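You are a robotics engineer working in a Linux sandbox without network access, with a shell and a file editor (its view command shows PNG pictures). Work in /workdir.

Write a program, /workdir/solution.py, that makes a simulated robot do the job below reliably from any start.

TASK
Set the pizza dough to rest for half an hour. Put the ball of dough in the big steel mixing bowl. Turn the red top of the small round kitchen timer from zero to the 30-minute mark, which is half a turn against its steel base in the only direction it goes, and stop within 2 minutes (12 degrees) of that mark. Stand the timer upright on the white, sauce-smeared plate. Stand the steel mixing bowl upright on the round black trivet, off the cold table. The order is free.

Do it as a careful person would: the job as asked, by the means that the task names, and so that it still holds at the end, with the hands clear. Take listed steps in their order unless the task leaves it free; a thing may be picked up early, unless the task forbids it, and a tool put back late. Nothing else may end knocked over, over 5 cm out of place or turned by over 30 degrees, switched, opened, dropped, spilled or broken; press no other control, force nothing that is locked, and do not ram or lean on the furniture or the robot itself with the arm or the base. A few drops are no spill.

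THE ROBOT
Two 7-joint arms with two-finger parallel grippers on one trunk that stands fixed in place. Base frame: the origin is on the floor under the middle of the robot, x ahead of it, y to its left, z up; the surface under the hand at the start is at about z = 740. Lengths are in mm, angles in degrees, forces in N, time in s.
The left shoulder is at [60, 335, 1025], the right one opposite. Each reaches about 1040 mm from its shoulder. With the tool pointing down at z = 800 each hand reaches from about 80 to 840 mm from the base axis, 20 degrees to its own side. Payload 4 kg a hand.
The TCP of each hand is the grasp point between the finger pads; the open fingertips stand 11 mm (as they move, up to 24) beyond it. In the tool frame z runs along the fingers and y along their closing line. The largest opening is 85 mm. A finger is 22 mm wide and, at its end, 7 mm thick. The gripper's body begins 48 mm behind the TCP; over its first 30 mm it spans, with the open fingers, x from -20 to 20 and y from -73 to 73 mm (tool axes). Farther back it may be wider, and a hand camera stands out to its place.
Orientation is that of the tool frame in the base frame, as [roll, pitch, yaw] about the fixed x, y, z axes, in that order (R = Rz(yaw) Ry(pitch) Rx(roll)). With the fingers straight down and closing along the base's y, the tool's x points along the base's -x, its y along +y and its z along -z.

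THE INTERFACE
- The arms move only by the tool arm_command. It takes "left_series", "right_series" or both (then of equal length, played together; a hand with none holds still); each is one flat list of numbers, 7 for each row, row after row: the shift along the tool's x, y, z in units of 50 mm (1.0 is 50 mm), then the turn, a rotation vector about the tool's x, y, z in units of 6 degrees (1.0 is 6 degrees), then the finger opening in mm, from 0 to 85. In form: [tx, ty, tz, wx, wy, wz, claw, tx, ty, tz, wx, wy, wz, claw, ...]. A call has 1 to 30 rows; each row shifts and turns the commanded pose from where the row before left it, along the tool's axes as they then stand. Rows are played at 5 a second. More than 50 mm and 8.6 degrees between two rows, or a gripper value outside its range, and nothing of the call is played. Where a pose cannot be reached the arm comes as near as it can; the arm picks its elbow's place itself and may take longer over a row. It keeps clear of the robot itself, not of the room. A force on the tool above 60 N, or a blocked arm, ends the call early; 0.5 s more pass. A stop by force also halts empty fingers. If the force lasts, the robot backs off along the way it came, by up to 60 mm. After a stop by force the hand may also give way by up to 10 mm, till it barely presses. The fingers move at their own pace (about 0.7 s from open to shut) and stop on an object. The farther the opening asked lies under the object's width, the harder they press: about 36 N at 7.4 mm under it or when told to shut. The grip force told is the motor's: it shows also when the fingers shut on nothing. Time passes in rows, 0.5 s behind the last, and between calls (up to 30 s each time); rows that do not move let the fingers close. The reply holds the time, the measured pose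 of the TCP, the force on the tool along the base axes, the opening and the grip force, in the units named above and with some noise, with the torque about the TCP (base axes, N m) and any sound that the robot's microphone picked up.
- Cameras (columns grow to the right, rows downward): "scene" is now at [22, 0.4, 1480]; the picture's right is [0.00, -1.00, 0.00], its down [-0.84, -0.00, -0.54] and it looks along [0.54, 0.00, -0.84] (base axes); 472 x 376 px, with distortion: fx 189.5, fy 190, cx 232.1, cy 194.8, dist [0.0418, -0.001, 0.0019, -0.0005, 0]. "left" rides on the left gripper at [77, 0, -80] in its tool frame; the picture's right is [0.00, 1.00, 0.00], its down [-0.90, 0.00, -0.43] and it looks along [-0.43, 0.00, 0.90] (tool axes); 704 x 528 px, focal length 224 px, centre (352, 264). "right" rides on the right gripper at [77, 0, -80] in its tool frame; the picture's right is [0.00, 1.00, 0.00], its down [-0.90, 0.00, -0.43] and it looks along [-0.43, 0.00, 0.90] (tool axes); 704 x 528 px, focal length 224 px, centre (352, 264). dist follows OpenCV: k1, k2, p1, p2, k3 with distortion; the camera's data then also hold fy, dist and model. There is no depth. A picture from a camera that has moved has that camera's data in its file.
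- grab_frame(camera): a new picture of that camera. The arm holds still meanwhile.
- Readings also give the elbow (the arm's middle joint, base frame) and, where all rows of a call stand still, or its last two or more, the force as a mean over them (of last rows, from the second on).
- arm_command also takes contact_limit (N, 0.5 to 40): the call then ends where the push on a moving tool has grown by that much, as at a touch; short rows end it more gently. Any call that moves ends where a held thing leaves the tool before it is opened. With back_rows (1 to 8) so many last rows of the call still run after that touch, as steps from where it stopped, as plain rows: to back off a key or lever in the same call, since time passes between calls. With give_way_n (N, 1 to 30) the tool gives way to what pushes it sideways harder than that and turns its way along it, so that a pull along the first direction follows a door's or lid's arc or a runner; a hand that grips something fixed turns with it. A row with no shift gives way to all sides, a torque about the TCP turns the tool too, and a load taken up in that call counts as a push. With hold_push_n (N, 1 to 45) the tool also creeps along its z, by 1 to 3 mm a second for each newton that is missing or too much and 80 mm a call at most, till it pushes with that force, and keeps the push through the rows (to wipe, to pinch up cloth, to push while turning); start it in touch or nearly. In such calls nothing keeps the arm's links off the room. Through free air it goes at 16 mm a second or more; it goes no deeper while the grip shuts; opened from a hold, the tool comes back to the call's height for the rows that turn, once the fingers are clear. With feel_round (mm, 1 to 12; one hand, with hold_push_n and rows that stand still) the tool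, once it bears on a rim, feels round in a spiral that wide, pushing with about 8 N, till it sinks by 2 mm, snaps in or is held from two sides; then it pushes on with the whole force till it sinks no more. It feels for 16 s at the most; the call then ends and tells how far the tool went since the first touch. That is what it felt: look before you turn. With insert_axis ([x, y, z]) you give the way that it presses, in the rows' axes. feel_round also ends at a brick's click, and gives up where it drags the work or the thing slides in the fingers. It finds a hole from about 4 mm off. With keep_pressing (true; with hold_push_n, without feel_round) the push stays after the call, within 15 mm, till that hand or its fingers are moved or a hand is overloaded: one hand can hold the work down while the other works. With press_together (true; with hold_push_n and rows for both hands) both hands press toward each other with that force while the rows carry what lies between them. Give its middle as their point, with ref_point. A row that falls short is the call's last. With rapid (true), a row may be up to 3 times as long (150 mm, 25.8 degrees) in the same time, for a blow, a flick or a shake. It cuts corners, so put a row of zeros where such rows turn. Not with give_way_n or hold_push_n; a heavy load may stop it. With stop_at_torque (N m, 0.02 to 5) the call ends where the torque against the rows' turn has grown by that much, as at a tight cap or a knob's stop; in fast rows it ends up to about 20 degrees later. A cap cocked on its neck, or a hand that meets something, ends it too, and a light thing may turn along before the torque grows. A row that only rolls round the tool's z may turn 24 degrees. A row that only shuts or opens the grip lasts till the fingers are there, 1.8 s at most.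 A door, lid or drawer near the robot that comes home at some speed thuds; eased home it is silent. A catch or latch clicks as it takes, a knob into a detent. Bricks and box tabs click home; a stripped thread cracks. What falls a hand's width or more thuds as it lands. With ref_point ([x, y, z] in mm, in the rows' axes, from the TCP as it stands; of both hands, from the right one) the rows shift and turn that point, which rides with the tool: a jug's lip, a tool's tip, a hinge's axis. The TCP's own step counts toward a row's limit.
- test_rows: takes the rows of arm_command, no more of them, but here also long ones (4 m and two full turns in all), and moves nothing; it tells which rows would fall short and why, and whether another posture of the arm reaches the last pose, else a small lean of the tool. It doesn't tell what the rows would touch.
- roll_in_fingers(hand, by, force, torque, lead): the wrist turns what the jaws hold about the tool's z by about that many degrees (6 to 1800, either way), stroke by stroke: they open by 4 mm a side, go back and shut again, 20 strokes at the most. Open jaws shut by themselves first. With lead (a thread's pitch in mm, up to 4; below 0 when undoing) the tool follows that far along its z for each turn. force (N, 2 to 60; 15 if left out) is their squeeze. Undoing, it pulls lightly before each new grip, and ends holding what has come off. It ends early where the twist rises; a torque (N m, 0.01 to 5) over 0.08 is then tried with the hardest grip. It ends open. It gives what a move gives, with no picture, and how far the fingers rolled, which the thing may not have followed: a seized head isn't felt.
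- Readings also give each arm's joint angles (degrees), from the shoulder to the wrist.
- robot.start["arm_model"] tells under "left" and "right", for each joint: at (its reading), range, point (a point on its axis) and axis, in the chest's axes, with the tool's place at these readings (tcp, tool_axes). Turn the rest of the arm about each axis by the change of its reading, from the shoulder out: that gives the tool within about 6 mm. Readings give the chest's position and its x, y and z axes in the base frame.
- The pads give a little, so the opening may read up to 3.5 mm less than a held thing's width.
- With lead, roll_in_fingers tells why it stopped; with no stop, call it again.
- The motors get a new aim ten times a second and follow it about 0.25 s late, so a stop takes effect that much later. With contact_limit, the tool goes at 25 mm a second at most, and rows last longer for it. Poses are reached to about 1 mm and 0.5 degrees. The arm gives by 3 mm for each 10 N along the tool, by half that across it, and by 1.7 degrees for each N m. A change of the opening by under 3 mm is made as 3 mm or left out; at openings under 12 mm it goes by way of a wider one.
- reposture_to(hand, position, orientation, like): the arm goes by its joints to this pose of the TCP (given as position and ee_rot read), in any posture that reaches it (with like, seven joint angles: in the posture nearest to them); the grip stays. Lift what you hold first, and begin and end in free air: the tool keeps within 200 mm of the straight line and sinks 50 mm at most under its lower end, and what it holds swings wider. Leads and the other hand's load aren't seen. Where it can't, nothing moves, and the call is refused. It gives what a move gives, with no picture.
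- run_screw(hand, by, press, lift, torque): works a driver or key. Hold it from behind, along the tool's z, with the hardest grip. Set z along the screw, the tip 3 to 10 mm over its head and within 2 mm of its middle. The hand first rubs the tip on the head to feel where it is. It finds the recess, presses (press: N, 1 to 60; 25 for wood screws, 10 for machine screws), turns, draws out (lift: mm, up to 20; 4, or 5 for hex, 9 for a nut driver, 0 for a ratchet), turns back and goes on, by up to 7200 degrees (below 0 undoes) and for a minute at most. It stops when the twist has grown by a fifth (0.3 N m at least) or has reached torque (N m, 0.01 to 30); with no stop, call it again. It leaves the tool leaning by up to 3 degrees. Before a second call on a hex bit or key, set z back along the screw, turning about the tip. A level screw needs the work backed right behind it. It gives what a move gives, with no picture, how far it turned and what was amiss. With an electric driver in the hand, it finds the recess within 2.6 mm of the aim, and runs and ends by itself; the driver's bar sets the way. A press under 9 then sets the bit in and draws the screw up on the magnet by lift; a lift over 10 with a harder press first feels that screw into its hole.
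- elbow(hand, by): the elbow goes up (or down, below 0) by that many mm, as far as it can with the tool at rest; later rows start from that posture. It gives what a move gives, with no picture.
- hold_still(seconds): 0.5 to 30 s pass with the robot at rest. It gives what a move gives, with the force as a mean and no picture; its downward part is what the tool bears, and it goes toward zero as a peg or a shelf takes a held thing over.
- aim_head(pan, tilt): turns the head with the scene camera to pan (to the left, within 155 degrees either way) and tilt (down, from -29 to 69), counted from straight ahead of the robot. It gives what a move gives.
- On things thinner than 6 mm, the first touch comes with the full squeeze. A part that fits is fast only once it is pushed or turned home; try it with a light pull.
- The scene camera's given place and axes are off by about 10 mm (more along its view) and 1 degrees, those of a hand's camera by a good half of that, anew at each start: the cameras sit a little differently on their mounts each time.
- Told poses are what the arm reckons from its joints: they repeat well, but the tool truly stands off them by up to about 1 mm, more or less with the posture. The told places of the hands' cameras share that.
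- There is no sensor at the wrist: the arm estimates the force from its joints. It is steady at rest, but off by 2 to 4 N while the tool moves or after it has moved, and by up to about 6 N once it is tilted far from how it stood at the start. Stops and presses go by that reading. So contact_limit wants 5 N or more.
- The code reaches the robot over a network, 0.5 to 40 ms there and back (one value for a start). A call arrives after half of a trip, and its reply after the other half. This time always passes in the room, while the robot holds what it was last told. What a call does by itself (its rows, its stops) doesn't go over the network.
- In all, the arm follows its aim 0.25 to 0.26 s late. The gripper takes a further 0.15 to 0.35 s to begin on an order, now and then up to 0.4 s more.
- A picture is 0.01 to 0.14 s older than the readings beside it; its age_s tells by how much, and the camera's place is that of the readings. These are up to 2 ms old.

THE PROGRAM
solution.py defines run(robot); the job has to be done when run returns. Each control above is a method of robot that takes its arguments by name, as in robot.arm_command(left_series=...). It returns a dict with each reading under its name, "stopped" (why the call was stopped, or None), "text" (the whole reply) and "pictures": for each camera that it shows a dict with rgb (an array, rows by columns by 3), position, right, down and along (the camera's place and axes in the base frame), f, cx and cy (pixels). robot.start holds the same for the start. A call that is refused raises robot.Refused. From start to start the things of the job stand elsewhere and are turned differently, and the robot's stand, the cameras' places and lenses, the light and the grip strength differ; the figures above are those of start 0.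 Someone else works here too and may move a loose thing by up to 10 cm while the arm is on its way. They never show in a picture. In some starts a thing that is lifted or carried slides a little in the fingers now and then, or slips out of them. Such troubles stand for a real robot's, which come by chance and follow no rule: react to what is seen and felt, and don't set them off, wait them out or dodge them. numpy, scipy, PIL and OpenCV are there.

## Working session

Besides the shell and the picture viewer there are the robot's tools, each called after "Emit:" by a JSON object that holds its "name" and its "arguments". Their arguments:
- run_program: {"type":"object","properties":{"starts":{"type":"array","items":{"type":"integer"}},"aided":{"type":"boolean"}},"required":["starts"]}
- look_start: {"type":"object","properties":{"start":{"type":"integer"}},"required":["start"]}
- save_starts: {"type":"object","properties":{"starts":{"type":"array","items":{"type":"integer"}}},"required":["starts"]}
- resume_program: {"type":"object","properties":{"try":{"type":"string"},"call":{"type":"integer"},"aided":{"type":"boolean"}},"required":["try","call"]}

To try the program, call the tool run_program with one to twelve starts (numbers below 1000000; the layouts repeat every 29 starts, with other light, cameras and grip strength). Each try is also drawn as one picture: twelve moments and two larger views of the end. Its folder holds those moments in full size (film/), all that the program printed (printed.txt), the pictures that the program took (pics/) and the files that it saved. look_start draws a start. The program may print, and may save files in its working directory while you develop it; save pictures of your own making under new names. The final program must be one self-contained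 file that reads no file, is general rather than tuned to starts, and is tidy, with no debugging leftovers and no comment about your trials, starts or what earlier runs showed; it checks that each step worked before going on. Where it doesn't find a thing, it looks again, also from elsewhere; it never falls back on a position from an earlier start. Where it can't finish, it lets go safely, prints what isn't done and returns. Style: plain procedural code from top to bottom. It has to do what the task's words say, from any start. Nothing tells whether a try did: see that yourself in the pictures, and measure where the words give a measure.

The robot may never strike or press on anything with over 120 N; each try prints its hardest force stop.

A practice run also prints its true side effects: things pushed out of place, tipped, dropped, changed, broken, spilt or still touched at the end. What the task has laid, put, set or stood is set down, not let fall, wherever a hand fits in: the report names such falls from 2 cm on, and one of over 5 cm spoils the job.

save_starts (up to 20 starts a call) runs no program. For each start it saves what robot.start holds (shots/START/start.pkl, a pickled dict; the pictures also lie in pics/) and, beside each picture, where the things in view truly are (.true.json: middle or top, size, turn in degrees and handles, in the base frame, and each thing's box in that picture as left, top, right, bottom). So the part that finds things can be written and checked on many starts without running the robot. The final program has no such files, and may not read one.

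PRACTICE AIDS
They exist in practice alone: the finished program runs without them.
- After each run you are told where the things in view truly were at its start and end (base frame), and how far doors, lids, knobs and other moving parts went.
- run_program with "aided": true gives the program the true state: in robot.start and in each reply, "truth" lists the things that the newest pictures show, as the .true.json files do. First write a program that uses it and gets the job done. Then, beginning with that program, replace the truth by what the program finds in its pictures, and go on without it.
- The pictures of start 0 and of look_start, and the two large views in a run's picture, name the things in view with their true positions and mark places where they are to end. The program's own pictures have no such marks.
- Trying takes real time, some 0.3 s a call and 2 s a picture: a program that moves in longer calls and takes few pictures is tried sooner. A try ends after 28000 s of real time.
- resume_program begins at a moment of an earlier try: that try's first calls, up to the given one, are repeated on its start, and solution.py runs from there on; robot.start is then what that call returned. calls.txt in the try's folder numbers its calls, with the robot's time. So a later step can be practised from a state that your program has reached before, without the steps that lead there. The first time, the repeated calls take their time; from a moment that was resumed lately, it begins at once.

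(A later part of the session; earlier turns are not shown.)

Emit:
{"name": "run_program", "arguments": {"starts": [43516,44706,45898,47088,48278,49468,50658,51848,53039,54204,55394,56585], "aided": false}}

```text
start 43516: the program ran to its end; ended at 203 s after 138 calls; force stops 0; side effects: none; picture: runs/033_start43516/film.png
truly, at the start (base frame, mm): dough ball middle [820.0, 0.0, 765.0]; steel mixing bowl middle [737.0, 281.0, 802.0], turned -144.0 degrees; dial middle [597.0, -128.0, 788.0], turned to 0.0 degrees (shut 0.0, open 355.0); kitchen timer middle [597.0, -128.0, 757.0], turned 154.0 degrees; side plate middle [531.0, -330.0, 750.0], turned 154.0 degrees; trivet middle [800.0, -180.0, 749.0], turned -90.0 degrees
truly, at the end (base frame, mm): dough ball middle [799.0, -188.0, 790.0]; steel mixing bowl middle [808.0, -184.0, 820.0], turned -148.0 degrees; dial middle [537.0, -333.0, 794.0], turned to 176.9 degrees (shut 0.0, open 355.0); kitchen timer middle [537.0, -333.0, 763.0], turned 118.0 degrees; side plate middle [531.0, -330.0, 750.0], turned 154.0 degrees; trivet middle [800.0, -180.0, 749.0], turned -90.0 degrees; kitchen scale tare button middle [704.0, -425.0, 759.0], slid to -0.0 (shut 0.0, open 2.0)
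truly, parts that move: dial turns from 0 (shut) to 355 (open) degrees: 0 at the start, 0 to 183.5 on the way, 176.9 at the end; kitchen scale tare button slides from 0 (shut) to 2 (open) mm: -0 at the start, -0 to -0 on the way, -0 at the end
Done: the dough in the bowl
Done: the timer at 30 minutes
Done: the timer on the plate
Done: the bowl on the trivet

start 44706: the program ran to its end; ended at 200 s after 133 calls; force stops 0; side effects: none; picture: runs/033_start44706/film.png
truly, at the start (base frame, mm): dough ball middle [770.0, 0.0, 765.0]; steel mixing bowl middle [680.0, 275.0, 802.0], turned -16.0 degrees; dial middle [482.0, 6.0, 788.0], turned to 0.0 degrees (shut 0.0, open 355.0); kitchen timer middle [482.0, 6.0, 757.0], turned -132.0 degrees; side plate middle [446.0, -265.0, 750.0], turned 75.0 degrees; trivet middle [774.0, -165.0, 749.0], turned -82.0 degrees
truly, at the end (base frame, mm): dough ball middle [765.0, -166.0, 790.0]; steel mixing bowl middle [768.0, -162.0, 820.0], turned -13.0 degrees; dial middle [457.0, -266.0, 794.0], turned to 181.5 degrees (shut 0.0, open 355.0); kitchen timer middle [457.0, -266.0, 763.0], turned -171.0 degrees; side plate middle [446.0, -265.0, 750.0], turned 75.0 degrees; trivet middle [774.0, -165.0, 749.0], turned -82.0 degrees; kitchen scale tare button middle [654.0, -425.0, 759.0], slid to -0.0 (shut 0.0, open 2.0); kitchen scale middle [740.0, -370.0, 749.0], turned -90.0 degrees
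truly, parts that move: dial turns from 0 (shut) to 355 (open) degrees: 0 at the start, 0 to 187.9 on the way, 181.5 at the end; kitchen scale tare button slides from 0 (shut) to 2 (open) mm: -0 at the start, -0 to -0 on the way, -0 at the end
Done: the dough in the bowl
Done: the timer at 30 minutes
Done: the timer on the plate
Done: the bowl on the trivet

start 45898: the program ran to its end; ended at 174 s after 107 calls; force stops 0; side effects: none; picture: runs/033_start45898/film.png
truly, at the start (base frame, mm): dough ball middle [820.0, -50.0, 765.0]; steel mixing bowl middle [711.0, 273.0, 802.0], turned 50.0 degrees; dial middle [543.0, 3.0, 788.0], turned to 0.0 degrees (shut 0.0, open 355.0); kitchen timer middle [543.0, 3.0, 757.0], turned 18.0 degrees; side plate middle [546.0, -390.0, 750.0], turned -13.0 degrees; trivet middle [800.0, -230.0, 749.0], turned -90.0 degrees
truly, at the end (base frame, mm): dough ball middle [799.0, -231.0, 790.0]; steel mixing bowl middle [802.0, -228.0, 820.0], turned 54.0 degrees; dial middle [554.0, -393.0, 794.0], turned to 178.5 degrees (shut 0.0, open 355.0); kitchen timer middle [554.0, -393.0, 763.0], turned -26.0 degrees; side plate middle [546.0, -390.0, 750.0], turned -13.0 degrees; trivet middle [800.0, -230.0, 749.0], turned -90.0 degrees; kitchen scale tare button middle [704.0, -475.0, 759.0], slid to -0.0 (shut 0.0, open 2.0)
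truly, parts that move: dial turns from 0 (shut) to 355 (open) degrees: 0 at the start, 0 to 185.5 on the way, 178.5 at the end; kitchen scale tare button slides from 0 (shut) to 2 (open) mm: -0 at the start, -0 to -0 on the way, -0 at the end
Done: the dough in the bowl
Done: the timer at 30 minutes
Done: the timer on the plate
Done: the bowl on the trivet

start 47088: the program ran to its end; ended at 251 s after 168 calls; force stops 0; side effects: none; picture: runs/033_start47088/film.png
truly, at the start (base frame, mm): dough ball middle [770.0, -50.0, 765.0]; steel mixing bowl middle [635.0, 284.0, 802.0], turned 103.0 degrees; dial middle [578.0, 13.0, 788.0], turned to 0.0 degrees (shut 0.0, open 355.0); kitchen timer middle [578.0, 13.0, 757.0], turned -43.0 degrees; side plate middle [497.0, -338.0, 750.0], turned 176.0 degrees; trivet middle [750.0, -230.0, 749.0], turned -90.0 degrees
truly, at the end (base frame, mm): dough ball middle [737.0, -234.0, 791.0]; steel mixing bowl middle [739.0, -230.0, 820.0], turned 101.0 degrees; dial middle [506.0, -340.0, 794.0], turned to 175.4 degrees (shut 0.0, open 355.0); kitchen timer middle [506.0, -340.0, 763.0], turned -42.0 degrees; side plate middle [497.0, -338.0, 750.0], turned 176.0 degrees; trivet middle [750.0, -230.0, 749.0], turned -90.0 degrees; kitchen scale tare button middle [654.0, -475.0, 759.0], slid to -0.0 (shut 0.0, open 2.0); kitchen scale middle [740.0, -420.0, 749.0], turned -90.0 degrees
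truly, parts that move: dial turns from 0 (shut) to 355 (open) degrees: 0 at the start, 0 to 181.9 on the way, 175.4 at the end; kitchen scale tare button slides from 0 (shut) to 2 (open) mm: -0 at the start, -0 to -0 on the way, -0 at the end
Setback in put_timer_on_plate: the timer is no longer where it was
Setback in put_timer_on_plate: stopped in row 8 (right hand): the held thing left the tool; the commanded pose is now the measured one
Done: the dough in the bowl
Done: the timer at 30 minutes
Done: the timer on the plate
Done: the bowl on the trivet

start 48278: the program ran to its end; ended at 182 s after 109 calls; force stops 0; side effects: none; picture: runs/033_start48278/film.png
truly, at the start (base frame, mm): dough ball middle [820.0, 0.0, 765.0]; steel mixing bowl middle [715.0, 251.0, 802.0], turned -179.0 degrees; dial middle [514.0, 60.0, 788.0], turned to 0.0 degrees (shut 0.0, open 355.0); kitchen timer middle [514.0, 60.0, 757.0], turned 108.0 degrees; side plate middle [513.0, -356.0, 750.0], turned 41.0 degrees; trivet middle [800.0, -180.0, 749.0], turned -90.0 degrees
truly, at the end (base frame, mm): dough ball middle [793.0, -177.0, 789.0]; steel mixing bowl middle [797.0, -176.0, 820.0], turned -179.0 degrees; dial middle [515.0, -357.0, 794.0], turned to 177.0 degrees (shut 0.0, open 355.0); kitchen timer middle [515.0, -357.0, 763.0], turned 61.0 degrees; side plate middle [513.0, -356.0, 750.0], turned 41.0 degrees; trivet middle [800.0, -180.0, 749.0], turned -90.0 degrees; kitchen scale tare button middle [704.0, -425.0, 759.0], slid to -0.0 (shut 0.0, open 2.0)
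truly, parts that move: dial turns from 0 (shut) to 355 (open) degrees: 0 at the start, 0 to 183.9 on the way, 177 at the end; kitchen scale tare button slides from 0 (shut) to 2 (open) mm: -0 at the start, -0 to -0 on the way, -0 at the end
Done: the dough in the bowl
Done: the timer at 30 minutes
Done: the timer on the plate
Done: the bowl on the trivet

start 49468: the program ran to its end; ended at 224 s after 148 calls; force stops 0; side effects: none; picture: runs/033_start49468/film.png
truly, at the start (base frame, mm): dough ball middle [770.0, 0.0, 765.0]; steel mixing bowl middle [689.0, 234.0, 802.0], turned -15.0 degrees; dial middle [430.0, 25.0, 788.0], turned to 0.0 degrees (shut 0.0, open 355.0); kitchen timer middle [430.0, 25.0, 757.0], turned 125.0 degrees; side plate middle [478.0, -303.0, 750.0], turned -93.0 degrees; trivet middle [750.0, -180.0, 749.0], turned -90.0 degrees
truly, at the end (base frame, mm): dough ball middle [744.0, -177.0, 790.0]; steel mixing bowl middle [744.0, -177.0, 820.0], turned -16.0 degrees; dial middle [485.0, -306.0, 794.0], turned to 177.7 degrees (shut 0.0, open 355.0); kitchen timer middle [485.0, -306.0, 763.0], turned 80.0 degrees; side plate middle [478.0, -303.0, 750.0], turned -93.0 degrees; trivet middle [750.0, -180.0, 749.0], turned -90.0 degrees; kitchen scale tare button middle [654.0, -425.0, 759.0], slid to -0.0 (shut 0.0, open 2.0); kitchen scale middle [740.0, -370.0, 749.0], turned -90.0 degrees
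truly, parts that move: dial turns from 0 (shut) to 355 (open) degrees: 0 at the start, 0 to 184.2 on the way, 177.7 at the end; kitchen scale tare button slides from 0 (shut) to 2 (open) mm: -0 at the start, -0 to -0 on the way, -0 at the end
Setback in put_timer_on_plate: stopped in row 10 (right hand): the force on the tool changed by as much as was asked; the commanded pose now lies on the row's line, as far along as the tool got
Done: the dough in the bowl
Done: the timer at 30 minutes
Done: the timer on the plate
Done: the bowl on the trivet

start 50658: the program ran to its end; ended at 229 s after 165 calls; force stops 0; side effects: none; picture: runs/033_start50658/film.png
truly, at the start (base frame, mm): dough ball middle [770.0, 0.0, 765.0]; steel mixing bowl middle [747.0, 199.0, 802.0], turned 0.0 degrees; dial middle [510.0, 113.0, 788.0], turned to 0.0 degrees (shut 0.0, open 355.0); kitchen timer middle [510.0, 113.0, 757.0], turned -146.0 degrees; side plate middle [470.0, -268.0, 750.0], turned -118.0 degrees; trivet middle [750.0, -180.0, 749.0], turned -90.0 degrees
truly, at the end (base frame, mm): dough ball middle [740.0, -177.0, 791.0]; steel mixing bowl middle [748.0, -182.0, 820.0], turned 1.0 degrees; dial middle [486.0, -276.0, 794.0], turned to 176.7 degrees (shut 0.0, open 355.0); kitchen timer middle [486.0, -276.0, 763.0], turned 101.0 degrees; side plate middle [470.0, -268.0, 750.0], turned -118.0 degrees; trivet middle [750.0, -180.0, 749.0], turned -90.0 degrees; kitchen scale tare button middle [654.0, -425.0, 759.0], slid to -0.0 (shut 0.0, open 2.0); kitchen scale middle [740.0, -370.0, 749.0], turned -90.0 degrees
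truly, parts that move: dial turns from 0 (shut) to 355 (open) degrees: 0 at the start, 0 to 182.8 on the way, 176.7 at the end; kitchen scale tare button slides from 0 (shut) to 2 (open) mm: -0 at the start, -0 to -0 on the way, -0 at the end
Done: the dough in the bowl
Done: the timer at 30 minutes
Done: the timer on the plate
Done: the bowl on the trivet

start 51848: the program ran to its end; ended at 176 s after 107 calls; force stops 0; side effects: none; picture: runs/033_start51848/film.png
truly, at the start (base frame, mm): dough ball middle [820.0, 0.0, 765.0]; steel mixing bowl middle [675.0, 331.0, 802.0], turned 109.0 degrees; dial middle [622.0, 34.0, 788.0], turned to 0.0 degrees (shut 0.0, open 355.0); kitchen timer middle [622.0, 34.0, 757.0], turned 23.0 degrees; side plate middle [504.0, -224.0, 750.0], turned 92.0 degrees; trivet middle [800.0, -180.0, 749.0], turned -90.0 degrees
truly, at the end (base frame, mm): dough ball middle [795.0, -184.0, 789.0]; steel mixing bowl middle [798.0, -180.0, 820.0], turned 111.0 degrees; dial middle [505.0, -220.0, 794.0], turned to 178.5 degrees (shut 0.0, open 355.0); kitchen timer middle [505.0, -220.0, 763.0], turned 4.0 degrees; side plate middle [504.0, -224.0, 750.0], turned 92.0 degrees; trivet middle [800.0, -180.0, 749.0], turned -90.0 degrees; kitchen scale tare button middle [704.0, -425.0, 759.0], slid to -0.0 (shut 0.0, open 2.0)
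truly, parts that move: dial turns from 0 (shut) to 355 (open) degrees: 0 at the start, 0 to 185.8 on the way, 178.5 at the end; kitchen scale tare button slides from 0 (shut) to 2 (open) mm: -0 at the start, -0 to -0 on the way, -0 at the end
Done: the dough in the bowl
Done: the timer at 30 minutes
Done: the timer on the plate
Done: the bowl on the trivet

start 53039: the program ran to its end; ended at 175 s after 105 calls; force stops 0; side effects: none; picture: runs/033_start53039/film.png
truly, at the start (base frame, mm): dough ball middle [770.0, 0.0, 765.0]; steel mixing bowl middle [679.0, 272.0, 802.0], turned -109.0 degrees; dial middle [416.0, 45.0, 788.0], turned to 0.0 degrees (shut 0.0, open 355.0); kitchen timer middle [416.0, 45.0, 757.0], turned 173.0 degrees; side plate middle [474.0, -361.0, 750.0], turned 114.0 degrees; trivet middle [750.0, -180.0, 749.0], turned -90.0 degrees
truly, at the end (base frame, mm): dough ball middle [754.0, -179.0, 789.0]; steel mixing bowl middle [760.0, -178.0, 820.0], turned -111.0 degrees; dial middle [477.0, -355.0, 794.0], turned to 177.5 degrees (shut 0.0, open 355.0); kitchen timer middle [477.0, -355.0, 763.0], turned 118.0 degrees; side plate middle [474.0, -361.0, 750.0], turned 114.0 degrees; trivet middle [750.0, -180.0, 749.0], turned -90.0 degrees; kitchen scale tare button middle [654.0, -425.0, 759.0], slid to -0.0 (shut 0.0, open 2.0); kitchen scale middle [740.0, -370.0, 749.0], turned -90.0 degrees
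truly, parts that move: dial turns from 0 (shut) to 355 (open) degrees: 0 at the start, 0 to 184.4 on the way, 177.5 at the end; kitchen scale tare button slides from 0 (shut) to 2 (open) mm: -0 at the start, -0 to -0 on the way, -0 at the end
Done: the dough in the bowl
Done: the timer at 30 minutes
Done: the timer on the plate
Done: the bowl on the trivet

start 54204: the program ran to its end; ended at 240 s after 163 calls; force stops 0; side effects: none; picture: runs/033_start54204/film.png
truly, at the start (base frame, mm): dough ball middle [870.0, 0.0, 765.0]; steel mixing bowl middle [735.0, 273.0, 802.0], turned -17.0 degrees; dial middle [575.0, -33.0, 788.0], turned to 0.0 degrees (shut 0.0, open 355.0); kitchen timer middle [575.0, -33.0, 757.0], turned -15.0 degrees; side plate middle [554.0, -289.0, 750.0], turned 62.0 degrees; trivet middle [850.0, -180.0, 749.0], turned -90.0 degrees
truly, at the end (base frame, mm): dough ball middle [848.0, -188.0, 791.0]; steel mixing bowl middle [856.0, -186.0, 820.0], turned -20.0 degrees; dial middle [577.0, -294.0, 794.0], turned to 178.2 degrees (shut 0.0, open 355.0); kitchen timer middle [577.0, -294.0, 763.0], turned -69.0 degrees; side plate middle [554.0, -289.0, 750.0], turned 62.0 degrees; trivet middle [850.0, -180.0, 749.0], turned -90.0 degrees
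truly, parts that move: dial turns from 0 (shut) to 355 (open) degrees: 0 at the start, 0 to 184.7 on the way, 178.2 at the end; kitchen scale tare button slides from 0 (shut) to 2 (open) mm: -0 at the start, -0 to -0 on the way, -0 at the end
Done: the dough in the bowl
Done: the timer at 30 minutes
Done: the timer on the plate
Done: the bowl on the trivet

start 55394: the program ran to its end; ended at 177 s after 110 calls; force stops 0; side effects: none; picture: runs/033_start55394/film.png
truly, at the start (base frame, mm): dough ball middle [820.0, -50.0, 765.0]; steel mixing bowl middle [745.0, 279.0, 802.0], turned -109.0 degrees; dial middle [655.0, -14.0, 788.0], turned to 0.0 degrees (shut 0.0, open 355.0); kitchen timer middle [655.0, -14.0, 757.0], turned -168.0 degrees; side plate middle [539.0, -248.0, 750.0], turned 10.0 degrees; trivet middle [848.0, -210.0, 749.0], turned -177.0 degrees
truly, at the end (base frame, mm): dough ball middle [835.0, -215.0, 790.0]; steel mixing bowl middle [838.0, -212.0, 820.0], turned -111.0 degrees; dial middle [545.0, -246.0, 794.0], turned to 173.5 degrees (shut 0.0, open 355.0); kitchen timer middle [545.0, -246.0, 763.0], turned 168.0 degrees; side plate middle [539.0, -248.0, 750.0], turned 10.0 degrees; trivet middle [848.0, -210.0, 749.0], turned -177.0 degrees; kitchen scale tare button middle [704.0, -475.0, 759.0], slid to -0.0 (shut 0.0, open 2.0)
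truly, parts that move: dial turns from 0 (shut) to 355 (open) degrees: 0 at the start, 0 to 180.7 on the way, 173.5 at the end; kitchen scale tare button slides from 0 (shut) to 2 (open) mm: -0 at the start, -0 to -0 on the way, -0 at the end
Done: the dough in the bowl
Done: the timer at 30 minutes
Done: the timer on the plate
Done: the bowl on the trivet

start 56585: the program ran to its end; ended at 211 s after 134 calls; force stops 0; side effects: none; picture: runs/033_start56585/film.png
truly, at the start (base frame, mm): dough ball middle [870.0, -50.0, 765.0]; steel mixing bowl middle [729.0, 226.0, 802.0], turned 25.0 degrees; dial middle [591.0, -40.0, 788.0], turned to 0.0 degrees (shut 0.0, open 355.0); kitchen timer middle [591.0, -40.0, 757.0], turned 104.0 degrees; side plate middle [566.0, -295.0, 750.0], turned -21.0 degrees; trivet middle [850.0, -230.0, 749.0], turned -90.0 degrees
truly, at the end (base frame, mm): dough ball middle [840.0, -235.0, 791.0]; steel mixing bowl middle [849.0, -234.0, 820.0], turned 18.0 degrees; dial middle [573.0, -296.0, 794.0], turned to 175.7 degrees (shut 0.0, open 355.0); kitchen timer middle [573.0, -296.0, 763.0], turned 68.0 degrees; side plate middle [566.0, -295.0, 750.0], turned -21.0 degrees; trivet middle [850.0, -230.0, 749.0], turned -90.0 degrees
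truly, parts that move: dial turns from 0 (shut) to 355 (open) degrees: 0 at the start, 0 to 182.5 on the way, 175.7 at the end; kitchen scale tare button slides from 0 (shut) to 2 (open) mm: -0 at the start, -0 to -0 on the way, -0 at the end
Done: the dough in the bowl
Done: the timer at 30 minutes
Done: the timer on the plate
Done: the bowl on the trivet
```

View /workdir/runs/032_start23095/film.png

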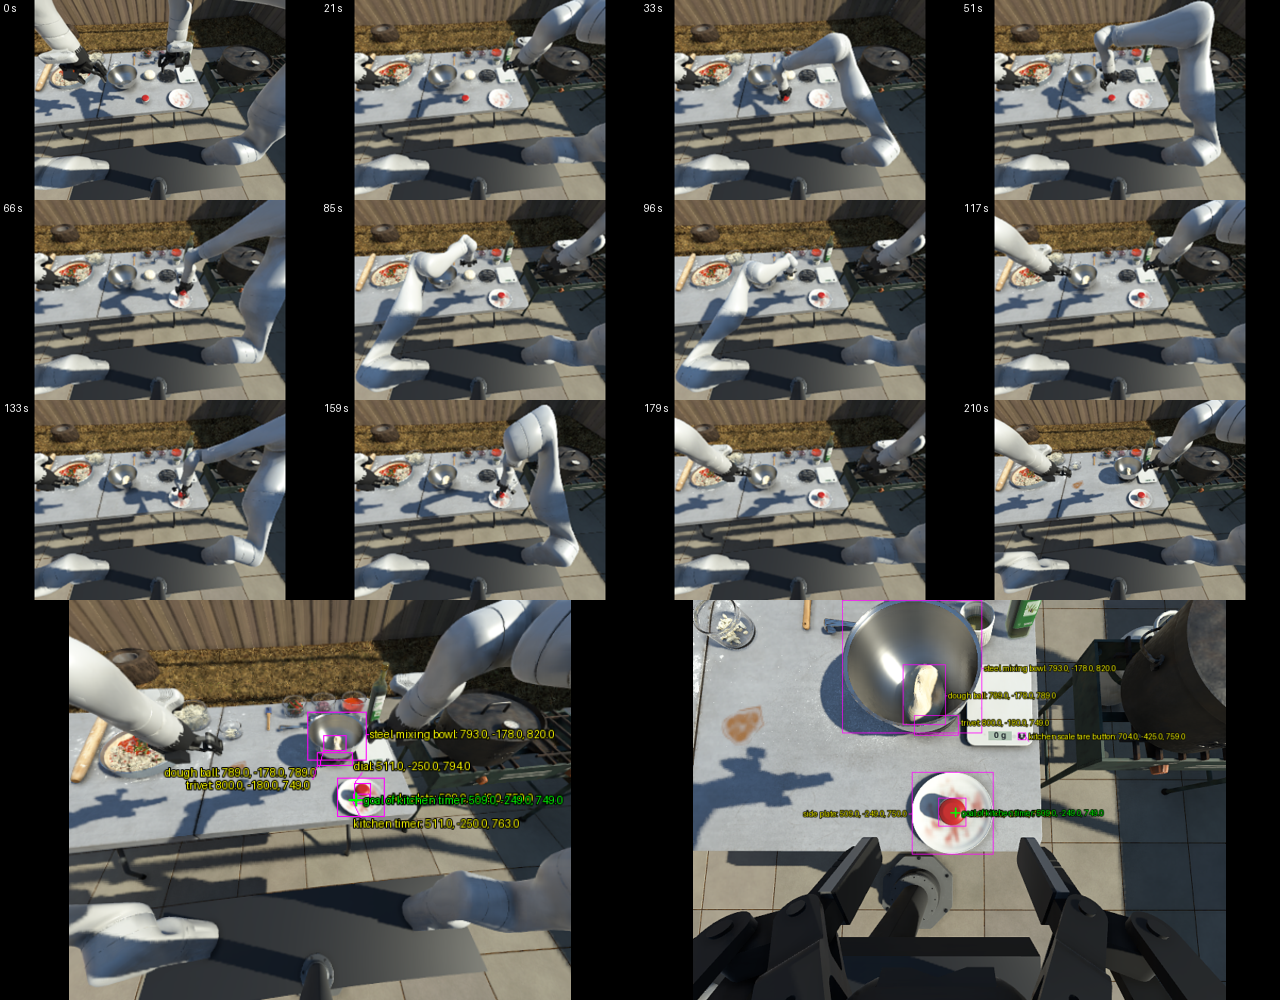

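```bash
cd /workdir && cmp solution.py sol_v2.py && wc -l solution.py && grep -nE "truth|pickle|open\(|imwrite|np\.load|np\.save" solution.py; python3 -c "
for s in [261007, 281692, 302372, 323057, 343736, 364397, 385081, 405763, 426417, 447114, 467778, 488447]: print(s, s%29, end='; ')"
```

```text
1022 solution.py
261007 7; 281692 15; 302372 18; 323057 26; 343736 28; 364397 12; 385081 19; 405763 24; 426417 1; 447114 21; 467778 8; 488447 0; 
```

Emit:
{"name": "run_program", "arguments": {"starts": [261007,281692,302372,323057,343736,364397,385081,405763,426417,447114,467778,488447]}}

```text
start 261007: the program ran to its end; ended at 225 s after 150 calls; force stops 0; side effects: none; picture: runs/034_start261007/film.png
truly, at the start (base frame, mm): dough ball middle [820.0, 0.0, 765.0]; steel mixing bowl middle [768.0, 270.0, 802.0], turned 97.0 degrees; dial middle [463.0, 103.0, 788.0], turned to 0.0 degrees (shut 0.0, open 355.0); kitchen timer middle [463.0, 103.0, 757.0], turned -108.0 degrees; side plate middle [497.0, -208.0, 750.0], turned -96.0 degrees; trivet middle [789.0, -174.0, 749.0], turned 5.0 degrees
truly, at the end (base frame, mm): dough ball middle [775.0, -186.0, 789.0]; steel mixing bowl middle [778.0, -185.0, 820.0], turned 94.0 degrees; dial middle [503.0, -209.0, 794.0], turned to 179.2 degrees (shut 0.0, open 355.0); kitchen timer middle [503.0, -209.0, 763.0], turned -144.0 degrees; side plate middle [497.0, -208.0, 750.0], turned -96.0 degrees; trivet middle [789.0, -174.0, 749.0], turned 5.0 degrees; kitchen scale tare button middle [704.0, -425.0, 759.0], slid to -0.0 (shut 0.0, open 2.0)
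truly, parts that move: dial turns from 0 (shut) to 355 (open) degrees: 0 at the start, 0 to 185.9 on the way, 179.2 at the end; kitchen scale tare button slides from 0 (shut) to 2 (open) mm: -0 at the start, -0 to -0 on the way, -0 at the end
Setback in put_timer_on_plate: the timer is no longer where it was
Done: the dough in the bowl
Done: the timer at 30 minutes
Done: the timer on the plate
Done: the bowl on the trivet

start 281692: the program ran to its end; ended at 181 s after 109 calls; force stops 0; side effects: none; picture: runs/034_start281692/film.png
truly, at the start (base frame, mm): dough ball middle [820.0, 50.0, 765.0]; steel mixing bowl middle [695.0, 302.0, 802.0], turned 114.0 degrees; dial middle [584.0, 74.0, 788.0], turned to 0.0 degrees (shut 0.0, open 355.0); kitchen timer middle [584.0, 74.0, 757.0], turned 173.0 degrees; side plate middle [531.0, -211.0, 750.0], turned 11.0 degrees; trivet middle [857.0, -107.0, 749.0], turned -87.0 degrees
truly, at the end (base frame, mm): dough ball middle [854.0, -112.0, 790.0]; steel mixing bowl middle [857.0, -107.0, 820.0], turned 117.0 degrees; dial middle [533.0, -206.0, 794.0], turned to 175.0 degrees (shut 0.0, open 355.0); kitchen timer middle [533.0, -206.0, 763.0], turned -176.0 degrees; side plate middle [531.0, -211.0, 750.0], turned 11.0 degrees; trivet middle [857.0, -107.0, 749.0], turned -87.0 degrees; kitchen scale tare button middle [704.0, -375.0, 759.0], slid to -0.0 (shut 0.0, open 2.0)
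truly, parts that move: dial turns from 0 (shut) to 355 (open) degrees: 0 at the start, 0 to 182 on the way, 175 at the end; kitchen scale tare button slides from 0 (shut) to 2 (open) mm: -0 at the start, -0 to -0 on the way, -0 at the end
Done: the dough in the bowl
Done: the timer at 30 minutes
Done: the timer on the plate
Done: the bowl on the trivet

start 302372: the program ran to its end; ended at 217 s after 138 calls; force stops 0; side effects: none; picture: runs/034_start302372/film.png
truly, at the start (base frame, mm): dough ball middle [870.0, 0.0, 765.0]; steel mixing bowl middle [754.0, 211.0, 802.0], turned 178.0 degrees; dial middle [700.0, 11.0, 788.0], turned to 0.0 degrees (shut 0.0, open 355.0); kitchen timer middle [700.0, 11.0, 757.0], turned 161.0 degrees; side plate middle [578.0, -296.0, 750.0], turned -177.0 degrees; trivet middle [850.0, -180.0, 749.0], turned -90.0 degrees
truly, at the end (base frame, mm): dough ball middle [838.0, -186.0, 792.0]; steel mixing bowl middle [847.0, -188.0, 820.0], turned 171.0 degrees; dial middle [583.0, -294.0, 794.0], turned to 175.7 degrees (shut 0.0, open 355.0); kitchen timer middle [583.0, -294.0, 763.0], turned 92.0 degrees; side plate middle [578.0, -296.0, 750.0], turned -177.0 degrees; trivet middle [850.0, -180.0, 749.0], turned -90.0 degrees
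truly, parts that move: dial turns from 0 (shut) to 355 (open) degrees: 0 at the start, 0 to 182.5 on the way, 175.7 at the end; kitchen scale tare button slides from 0 (shut) to 2 (open) mm: -0 at the start, -0 to -0 on the way, -0 at the end
Done: the dough in the bowl
Done: the timer at 30 minutes
Done: the timer on the plate
Done: the bowl on the trivet

start 323057: the program ran to its end; ended at 198 s after 121 calls; force stops 0; side effects: none; picture: runs/034_start323057/film.png
truly, at the start (base frame, mm): dough ball middle [870.0, -50.0, 765.0]; steel mixing bowl middle [793.0, 287.0, 802.0], turned 64.0 degrees; dial middle [566.0, 47.0, 788.0], turned to 0.0 degrees (shut 0.0, open 355.0); kitchen timer middle [566.0, 47.0, 757.0], turned -108.0 degrees; side plate middle [580.0, -232.0, 750.0], turned -9.0 degrees; trivet middle [808.0, -222.0, 749.0], turned 83.0 degrees
truly, at the end (base frame, mm): dough ball middle [798.0, -222.0, 791.0]; steel mixing bowl middle [807.0, -219.0, 820.0], turned 60.0 degrees; dial middle [579.0, -231.0, 794.0], turned to 179.8 degrees (shut 0.0, open 355.0); kitchen timer middle [579.0, -231.0, 763.0], turned -136.0 degrees; side plate middle [580.0, -232.0, 750.0], turned -9.0 degrees; trivet middle [808.0, -222.0, 749.0], turned 83.0 degrees
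truly, parts that move: dial turns from 0 (shut) to 355 (open) degrees: 0 at the start, 0 to 186.9 on the way, 179.8 at the end; kitchen scale tare button slides from 0 (shut) to 2 (open) mm: -0 at the start, -0 to -0 on the way, -0 at the end
Setback in put_timer_on_plate: the timer is no longer where it was
Done: the dough in the bowl
Done: the timer at 30 minutes
Done: the timer on the plate
Done: the bowl on the trivet

start 343736: the program ran to its end; ended at 203 s after 126 calls; force stops 0; side effects: none; picture: runs/034_start343736/film.png
truly, at the start (base frame, mm): dough ball middle [820.0, 0.0, 765.0]; steel mixing bowl middle [802.0, 338.0, 802.0], turned 88.0 degrees; dial middle [518.0, -24.0, 788.0], turned to 0.0 degrees (shut 0.0, open 355.0); kitchen timer middle [518.0, -24.0, 757.0], turned -160.0 degrees; side plate middle [535.0, -195.0, 750.0], turned 170.0 degrees; trivet middle [817.0, -162.0, 749.0], turned 90.0 degrees
truly, at the end (base frame, mm): dough ball middle [816.0, -162.0, 790.0]; steel mixing bowl middle [822.0, -159.0, 820.0], turned 83.0 degrees; dial middle [537.0, -194.0, 794.0], turned to 177.1 degrees (shut 0.0, open 355.0); kitchen timer middle [537.0, -194.0, 763.0], turned -171.0 degrees; side plate middle [535.0, -195.0, 750.0], turned 170.0 degrees; trivet middle [817.0, -162.0, 749.0], turned 90.0 degrees; kitchen scale tare button middle [704.0, -425.0, 759.0], slid to -0.0 (shut 0.0, open 2.0)
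truly, parts that move: dial turns from 0 (shut) to 355 (open) degrees: 0 at the start, 0 to 184.4 on the way, 177.1 at the end; kitchen scale tare button slides from 0 (shut) to 2 (open) mm: -0 at the start, -0 to -0 on the way, -0 at the end
Setback in put_timer_on_plate: stopped in row 5 (right hand): the held thing left the tool; the commanded pose is now the measured one
Done: the dough in the bowl
Done: the timer at 30 minutes
Done: the timer on the plate
Done: the bowl on the trivet

start 364397: the program ran to its end; ended at 180 s after 107 calls; force stops 0; side effects: none; picture: runs/034_start364397/film.png
truly, at the start (base frame, mm): dough ball middle [870.0, 50.0, 765.0]; steel mixing bowl middle [764.0, 311.0, 802.0], turned 72.0 degrees; dial middle [513.0, 212.0, 788.0], turned to 0.0 degrees (shut 0.0, open 355.0); kitchen timer middle [513.0, 212.0, 757.0], turned -91.0 degrees; side plate middle [620.0, 25.0, 750.0], turned 174.0 degrees; trivet middle [850.0, -130.0, 749.0], turned -90.0 degrees
truly, at the end (base frame, mm): dough ball middle [842.0, -137.0, 791.0]; steel mixing bowl middle [848.0, -135.0, 820.0], turned 72.0 degrees; dial middle [630.0, 22.0, 794.0], turned to 173.3 degrees (shut 0.0, open 355.0); kitchen timer middle [630.0, 22.0, 763.0], turned -95.0 degrees; side plate middle [620.0, 25.0, 750.0], turned 174.0 degrees; trivet middle [850.0, -130.0, 749.0], turned -90.0 degrees; kitchen scale tare button middle [754.0, -375.0, 759.0], slid to -0.0 (shut 0.0, open 2.0)
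truly, parts that move: dial turns from 0 (shut) to 355 (open) degrees: 0 at the start, 0 to 180.3 on the way, 173.3 at the end; kitchen scale tare button slides from 0 (shut) to 2 (open) mm: -0 at the start, -0 to -0 on the way, -0 at the end
Done: the dough in the bowl
Done: the timer at 30 minutes
Done: the timer on the plate
Done: the bowl on the trivet

start 385081: the program ran to its end; ended at 210 s after 135 calls; force stops 0; side effects: none; picture: runs/034_start385081/film.png
truly, at the start (base frame, mm): dough ball middle [870.0, -50.0, 765.0]; steel mixing bowl middle [772.0, 242.0, 802.0], turned -4.0 degrees; dial middle [658.0, -27.0, 788.0], turned to 0.0 degrees (shut 0.0, open 355.0); kitchen timer middle [658.0, -27.0, 757.0], turned 125.0 degrees; side plate middle [580.0, -299.0, 750.0], turned -165.0 degrees; trivet middle [850.0, -230.0, 749.0], turned -90.0 degrees
truly, at the end (base frame, mm): dough ball middle [850.0, -227.0, 792.0]; steel mixing bowl middle [860.0, -227.0, 820.0], turned -9.0 degrees; dial middle [590.0, -302.0, 794.0], turned to 176.6 degrees (shut 0.0, open 355.0); kitchen timer middle [590.0, -302.0, 763.0], turned 91.0 degrees; side plate middle [580.0, -299.0, 750.0], turned -165.0 degrees; trivet middle [850.0, -230.0, 749.0], turned -90.0 degrees
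truly, parts that move: dial turns from 0 (shut) to 355 (open) degrees: 0 at the start, 0 to 183.7 on the way, 176.6 at the end; kitchen scale tare button slides from 0 (shut) to 2 (open) mm: -0 at the start, -0 to -0 on the way, -0 at the end
Done: the dough in the bowl
Done: the timer at 30 minutes
Done: the timer on the plate
Done: the bowl on the trivet

start 405763: the program ran to its end; ended at 198 s after 119 calls; force stops 0; side effects: none; picture: runs/034_start405763/film.png
truly, at the start (base frame, mm): dough ball middle [770.0, 0.0, 765.0]; steel mixing bowl middle [747.0, 199.0, 802.0], turned 0.0 degrees; dial middle [510.0, 113.0, 788.0], turned to 0.0 degrees (shut 0.0, open 355.0); kitchen timer middle [510.0, 113.0, 757.0], turned -146.0 degrees; side plate middle [470.0, -268.0, 750.0], turned -118.0 degrees; trivet middle [750.0, -180.0, 749.0], turned -90.0 degrees
truly, at the end (base frame, mm): dough ball middle [753.0, -174.0, 791.0]; steel mixing bowl middle [756.0, -177.0, 820.0], turned -3.0 degrees; dial middle [480.0, -268.0, 794.0], turned to 174.3 degrees (shut 0.0, open 355.0); kitchen timer middle [480.0, -268.0, 763.0], turned 132.0 degrees; side plate middle [470.0, -268.0, 750.0], turned -118.0 degrees; trivet middle [750.0, -180.0, 749.0], turned -90.0 degrees; kitchen scale tare button middle [654.0, -425.0, 759.0], slid to -0.0 (shut 0.0, open 2.0); kitchen scale middle [740.0, -370.0, 749.0], turned -90.0 degrees
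truly, parts that move: dial turns from 0 (shut) to 355 (open) degrees: 0 at the start, 0 to 181.3 on the way, 174.3 at the end; kitchen scale tare button slides from 0 (shut) to 2 (open) mm: -0 at the start, -0 to -0 on the way, -0 at the end
Done: the dough in the bowl
Done: the timer at 30 minutes
Done: the timer on the plate
Done: the bowl on the trivet

start 426417: the program ran to its end; ended at 222 s after 135 calls; force stops 0; side effects: none; picture: runs/034_start426417/film.png
truly, at the start (base frame, mm): dough ball middle [820.0, 0.0, 765.0]; steel mixing bowl middle [681.0, 279.0, 802.0], turned 67.0 degrees; dial middle [607.0, -45.0, 788.0], turned to 0.0 degrees (shut 0.0, open 355.0); kitchen timer middle [607.0, -45.0, 757.0], turned 24.0 degrees; side plate middle [561.0, -339.0, 750.0], turned 90.0 degrees; trivet middle [842.0, -161.0, 749.0], turned 6.0 degrees
truly, at the end (base frame, mm): dough ball middle [845.0, -164.0, 790.0]; steel mixing bowl middle [850.0, -161.0, 820.0], turned 64.0 degrees; dial middle [564.0, -346.0, 794.0], turned to 178.8 degrees (shut 0.0, open 355.0); kitchen timer middle [564.0, -346.0, 763.0], turned -9.0 degrees; side plate middle [561.0, -339.0, 750.0], turned 90.0 degrees; trivet middle [842.0, -161.0, 749.0], turned 6.0 degrees; kitchen scale tare button middle [704.0, -425.0, 759.0], slid to -0.0 (shut 0.0, open 2.0)
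truly, parts that move: dial turns from 0 (shut) to 355 (open) degrees: 0 at the start, 0 to 185.9 on the way, 178.8 at the end; kitchen scale tare button slides from 0 (shut) to 2 (open) mm: -0 at the start, -0 to -0 on the way, -0 at the end
Setback in put_timer_on_plate: stopped in row 5 (right hand): the held thing left the tool; the commanded pose is now the measured one
Setback in put_timer_on_plate: stopped in row 11 (right hand): the force on the tool changed by as much as was asked; the commanded pose now lies on the row's line, as far along as the tool got
Done: the dough in the bowl
Done: the timer at 30 minutes
Done: the timer on the plate
Done: the bowl on the trivet

start 447114: the program ran to its end; ended at 208 s after 136 calls; force stops 0; side effects: none; picture: runs/034_start447114/film.png
truly, at the start (base frame, mm): dough ball middle [770.0, -50.0, 765.0]; steel mixing bowl middle [635.0, 284.0, 802.0], turned 103.0 degrees; dial middle [578.0, 13.0, 788.0], turned to 0.0 degrees (shut 0.0, open 355.0); kitchen timer middle [578.0, 13.0, 757.0], turned -43.0 degrees; side plate middle [497.0, -338.0, 750.0], turned 176.0 degrees; trivet middle [750.0, -230.0, 749.0], turned -90.0 degrees
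truly, at the end (base frame, mm): dough ball middle [745.0, -231.0, 790.0]; steel mixing bowl middle [748.0, -229.0, 820.0], turned 104.0 degrees; dial middle [509.0, -340.0, 794.0], turned to 178.7 degrees (shut 0.0, open 355.0); kitchen timer middle [509.0, -340.0, 763.0], turned -81.0 degrees; side plate middle [497.0, -338.0, 750.0], turned 176.0 degrees; trivet middle [750.0, -230.0, 749.0], turned -90.0 degrees; kitchen scale tare button middle [654.0, -475.0, 759.0], slid to -0.0 (shut 0.0, open 2.0); kitchen scale middle [740.0, -420.0, 749.0], turned -90.0 degrees
truly, parts that move: dial turns from 0 (shut) to 355 (open) degrees: 0 at the start, 0 to 185.5 on the way, 178.7 at the end; kitchen scale tare button slides from 0 (shut) to 2 (open) mm: -0 at the start, -0 to -0 on the way, -0 at the end
Done: the dough in the bowl
Done: the timer at 30 minutes
Done: the timer on the plate
Done: the bowl on the trivet

start 467778: the program ran to its end; ended at 168 s after 106 calls; force stops 0; side effects: none; picture: runs/034_start467778/film.png
truly, at the start (base frame, mm): dough ball middle [770.0, -50.0, 765.0]; steel mixing bowl middle [666.0, 198.0, 802.0], turned -32.0 degrees; dial middle [592.0, -42.0, 788.0], turned to 0.0 degrees (shut 0.0, open 355.0); kitchen timer middle [592.0, -42.0, 757.0], turned 170.0 degrees; side plate middle [450.0, -245.0, 750.0], turned 82.0 degrees; trivet middle [750.0, -230.0, 749.0], turned -90.0 degrees
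truly, at the end (base frame, mm): dough ball middle [751.0, -231.0, 789.0]; steel mixing bowl middle [755.0, -230.0, 820.0], turned -28.0 degrees; dial middle [452.0, -246.0, 794.0], turned to 181.5 degrees (shut 0.0, open 355.0); kitchen timer middle [452.0, -246.0, 763.0], turned 174.0 degrees; side plate middle [450.0, -245.0, 750.0], turned 82.0 degrees; trivet middle [750.0, -230.0, 749.0], turned -90.0 degrees; kitchen scale tare button middle [654.0, -475.0, 759.0], slid to -0.0 (shut 0.0, open 2.0); kitchen scale middle [740.0, -420.0, 749.0], turned -90.0 degrees
truly, parts that move: dial turns from 0 (shut) to 355 (open) degrees: 0 at the start, 0 to 188.3 on the way, 181.5 at the end; kitchen scale tare button slides from 0 (shut) to 2 (open) mm: -0 at the start, -0 to -0 on the way, -0 at the end
Done: the dough in the bowl
Done: the timer at 30 minutes
Done: the timer on the plate
Done: the bowl on the trivet

start 488447: the program ran to its end; ended at 178 s after 106 calls; force stops 0; side effects: none; picture: runs/034_start488447/film.png
truly, at the start (base frame, mm): dough ball middle [820.0, -50.0, 765.0]; steel mixing bowl middle [690.0, 276.0, 802.0], turned 62.0 degrees; dial middle [460.0, 31.0, 788.0], turned to 0.0 degrees (shut 0.0, open 355.0); kitchen timer middle [460.0, 31.0, 757.0], turned 78.0 degrees; side plate middle [513.0, -408.0, 750.0], turned -105.0 degrees; trivet middle [828.0, -212.0, 749.0], turned 179.0 degrees
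truly, at the end (base frame, mm): dough ball middle [812.0, -216.0, 789.0]; steel mixing bowl middle [817.0, -213.0, 820.0], turned 63.0 degrees; dial middle [518.0, -412.0, 794.0], turned to 179.7 degrees (shut 0.0, open 355.0); kitchen timer middle [518.0, -412.0, 763.0], turned 26.0 degrees; side plate middle [513.0, -408.0, 750.0], turned -105.0 degrees; trivet middle [828.0, -212.0, 749.0], turned 179.0 degrees; kitchen scale tare button middle [704.0, -475.0, 759.0], slid to -0.0 (shut 0.0, open 2.0)
truly, parts that move: dial turns from 0 (shut) to 355 (open) degrees: 0 at the start, 0 to 186.7 on the way, 179.7 at the end; kitchen scale tare button slides from 0 (shut) to 2 (open) mm: -0 at the start, -0 to -0 on the way, -0 at the end
Done: the dough in the bowl
Done: the timer at 30 minutes
Done: the timer on the plate
Done: the bowl on the trivet
```

```bash
cd /workdir && for d in runs/034_start426417 runs/03[23]_start49468; do echo == $d; cat $d/printed.txt; head -45 $d/calls.txt | cut -c1-200; ls $d/pics | head -40 | tr '\n' ' '; echo; done; echo; grep -H Setback runs/03[234]_*/printed.txt | cut -c1-190
```

```text
== runs/034_start426417
Setback in put_timer_on_plate: stopped in row 5 (right hand): the held thing left the tool; the commanded pose is now the measured one
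Setback in put_timer_on_plate: stopped in row 11 (right hand): the force on the tool changed by as much as was asked; the commanded pose now lies on the row's line, as far along as the tool got
Done: the dough in the bowl
Done: the timer at 30 minutes
Done: the timer on the plate
Done: the bowl on the trivet
1 6.7 s reposture_to
2 13.4 s reposture_to
3 15.7 s arm_command
4 15.7 s grab_frame
5 16.0 s grab_frame
6 18.7 s arm_command
7 20.8 s arm_command
8 20.9 s grab_frame
9 25.0 s arm_command
10 25.0 s grab_frame
11 29.1 s arm_command
12 29.1 s grab_frame
13 29.9 s arm_command
14 31.7 s arm_command
15 33.3 s arm_command
16 34.3 s hold_still
17 35.6 s arm_command
18 37.3 s arm_command
19 40.2 s arm_command
20 40.2 s grab_frame
21 40.3 s grab_frame
22 43.1 s arm_command
23 46.0 s arm_command
24 46.0 s grab_frame
25 50.8 s arm_command
26 50.8 s grab_frame
27 53.5 s arm_command
28 54.6 s hold_still
29 56.1 s arm_command
30 56.8 s arm_command
31 59.7 s arm_command
32 59.7 s grab_frame
33 59.8 s grab_frame
34 63.0 s arm_command
35 65.2 s arm_command
36 65.2 s grab_frame
37 70.0 s arm_command
38 70.0 s grab_frame
39 73.3 s arm_command
40 73.3 s grab_frame
41 74.1 s arm_command
42 75.9 s arm_command
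43 77.4 s arm_command
44 77.5 s grab_frame
45 80.3 s arm_command
000_left.json 000_left.png 000_right.json 000_right.png 000_scene.json 000_scene.png 006_left.json 006_left.png 007_right.json 007_right.png 011_right.json 011_right.png 014_right.json 014_right.png 016_right.json 016_right.png 026_left.json 026_left.png 027_right.json 027_right.png 031_right.json 031_right.png 034_right.json 034_right.png 041_left.json 041_left.png 042_right.json 042_right.png 046_right.json 046_right.png 049_right.json 049_right.png 051_right.json 051_right.png 056_right.json 056_right.png 058_right.json 058_right.png 066_left.json 066_left.png 
== runs/033_start49468
Setback in put_timer_on_plate: stopped in row 10 (right hand): the force on the tool changed by as much as was asked; the commanded pose now lies on the row's line, as far along as the tool got
Done: the dough in the bowl
Done: the timer at 30 minutes
Done: the timer on the plate
Done: the bowl on the trivet
1 7.3 s reposture_to
2 13.9 s reposture_to
3 16.1 s arm_command
4 16.1 s grab_frame
5 16.4 s grab_frame
6 19.4 s arm_command
7 21.8 s arm_command
8 21.8 s grab_frame
9 26.5 s arm_command
10 26.5 s grab_frame
11 29.1 s arm_command
12 30.2 s hold_still
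13 31.7 s arm_command
14 32.4 s arm_command
15 34.9 s arm_command
16 34.9 s grab_frame
17 34.9 s grab_frame
18 37.6 s arm_command
19 40.5 s arm_command
20 40.5 s grab_frame
21 45.2 s arm_command
22 45.3 s grab_frame
23 48.6 s arm_command
24 48.6 s grab_frame
25 49.4 s arm_command
26 51.6 s arm_command
27 53.1 s arm_command
28 53.1 s grab_frame
29 56.3 s arm_command
30 56.3 s grab_frame
31 59.5 s arm_command
32 60.6 s arm_command
33 63.1 s arm_command
34 64.7 s arm_command
35 64.8 s grab_frame
36 64.8 s grab_frame
37 67.3 s arm_command
38 70.2 s arm_command
39 70.2 s grab_frame
40 73.0 s arm_command
41 73.0 s grab_frame
42 75.6 s arm_command
43 78.3 s arm_command
44 79.8 s arm_command
45 82.5 s arm_command
000_left.json 000_left.png 000_right.json 000_right.png 000_scene.json 000_scene.png 006_left.json 006_left.png 007_right.json 007_right.png 011_right.json 011_right.png 014_right.json 014_right.png 021_left.json 021_left.png 022_right.json 022_right.png 026_right.json 026_right.png 029_right.json 029_right.png 031_right.json 031_right.png 036_right.json 036_right.png 038_right.json 038_right.png 045_left.json 045_left.png 046_right.json 046_right.png 050_left.json 050_left.png 052_left.json 052_left.png 067_left.json 067_left.png 074_left.json 074_left.png 

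runs/032_start23095/printed.txt:Setback in put_timer_on_plate: stopped in row 6 (right hand): the held thing left the tool; the commanded pose is now the measured one
runs/033_start47088/printed.txt:Setback in put_timer_on_plate: the timer is no longer where it was
runs/033_start47088/printed.txt:Setback in put_timer_on_plate: stopped in row 8 (right hand): the held thing left the tool; the commanded pose is now the measured one
runs/033_start49468/printed.txt:Setback in put_timer_on_plate: stopped in row 10 (right hand): the force on the tool changed by as much as was asked; the commanded pose now lies on the row's
runs/034_start261007/printed.txt:Setback in put_timer_on_plate: the timer is no longer where it was
runs/034_start323057/printed.txt:Setback in put_timer_on_plate: the timer is no longer where it was
runs/034_start343736/printed.txt:Setback in put_timer_on_plate: stopped in row 5 (right hand): the held thing left the tool; the commanded pose is now the measured one
runs/034_start426417/printed.txt:Setback in put_timer_on_plate: stopped in row 5 (right hand): the held thing left the tool; the commanded pose is now the measured one
runs/034_start426417/printed.txt:Setback in put_timer_on_plate: stopped in row 11 (right hand): the force on the tool changed by as much as was asked; the commanded pose now lies on the row'
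```

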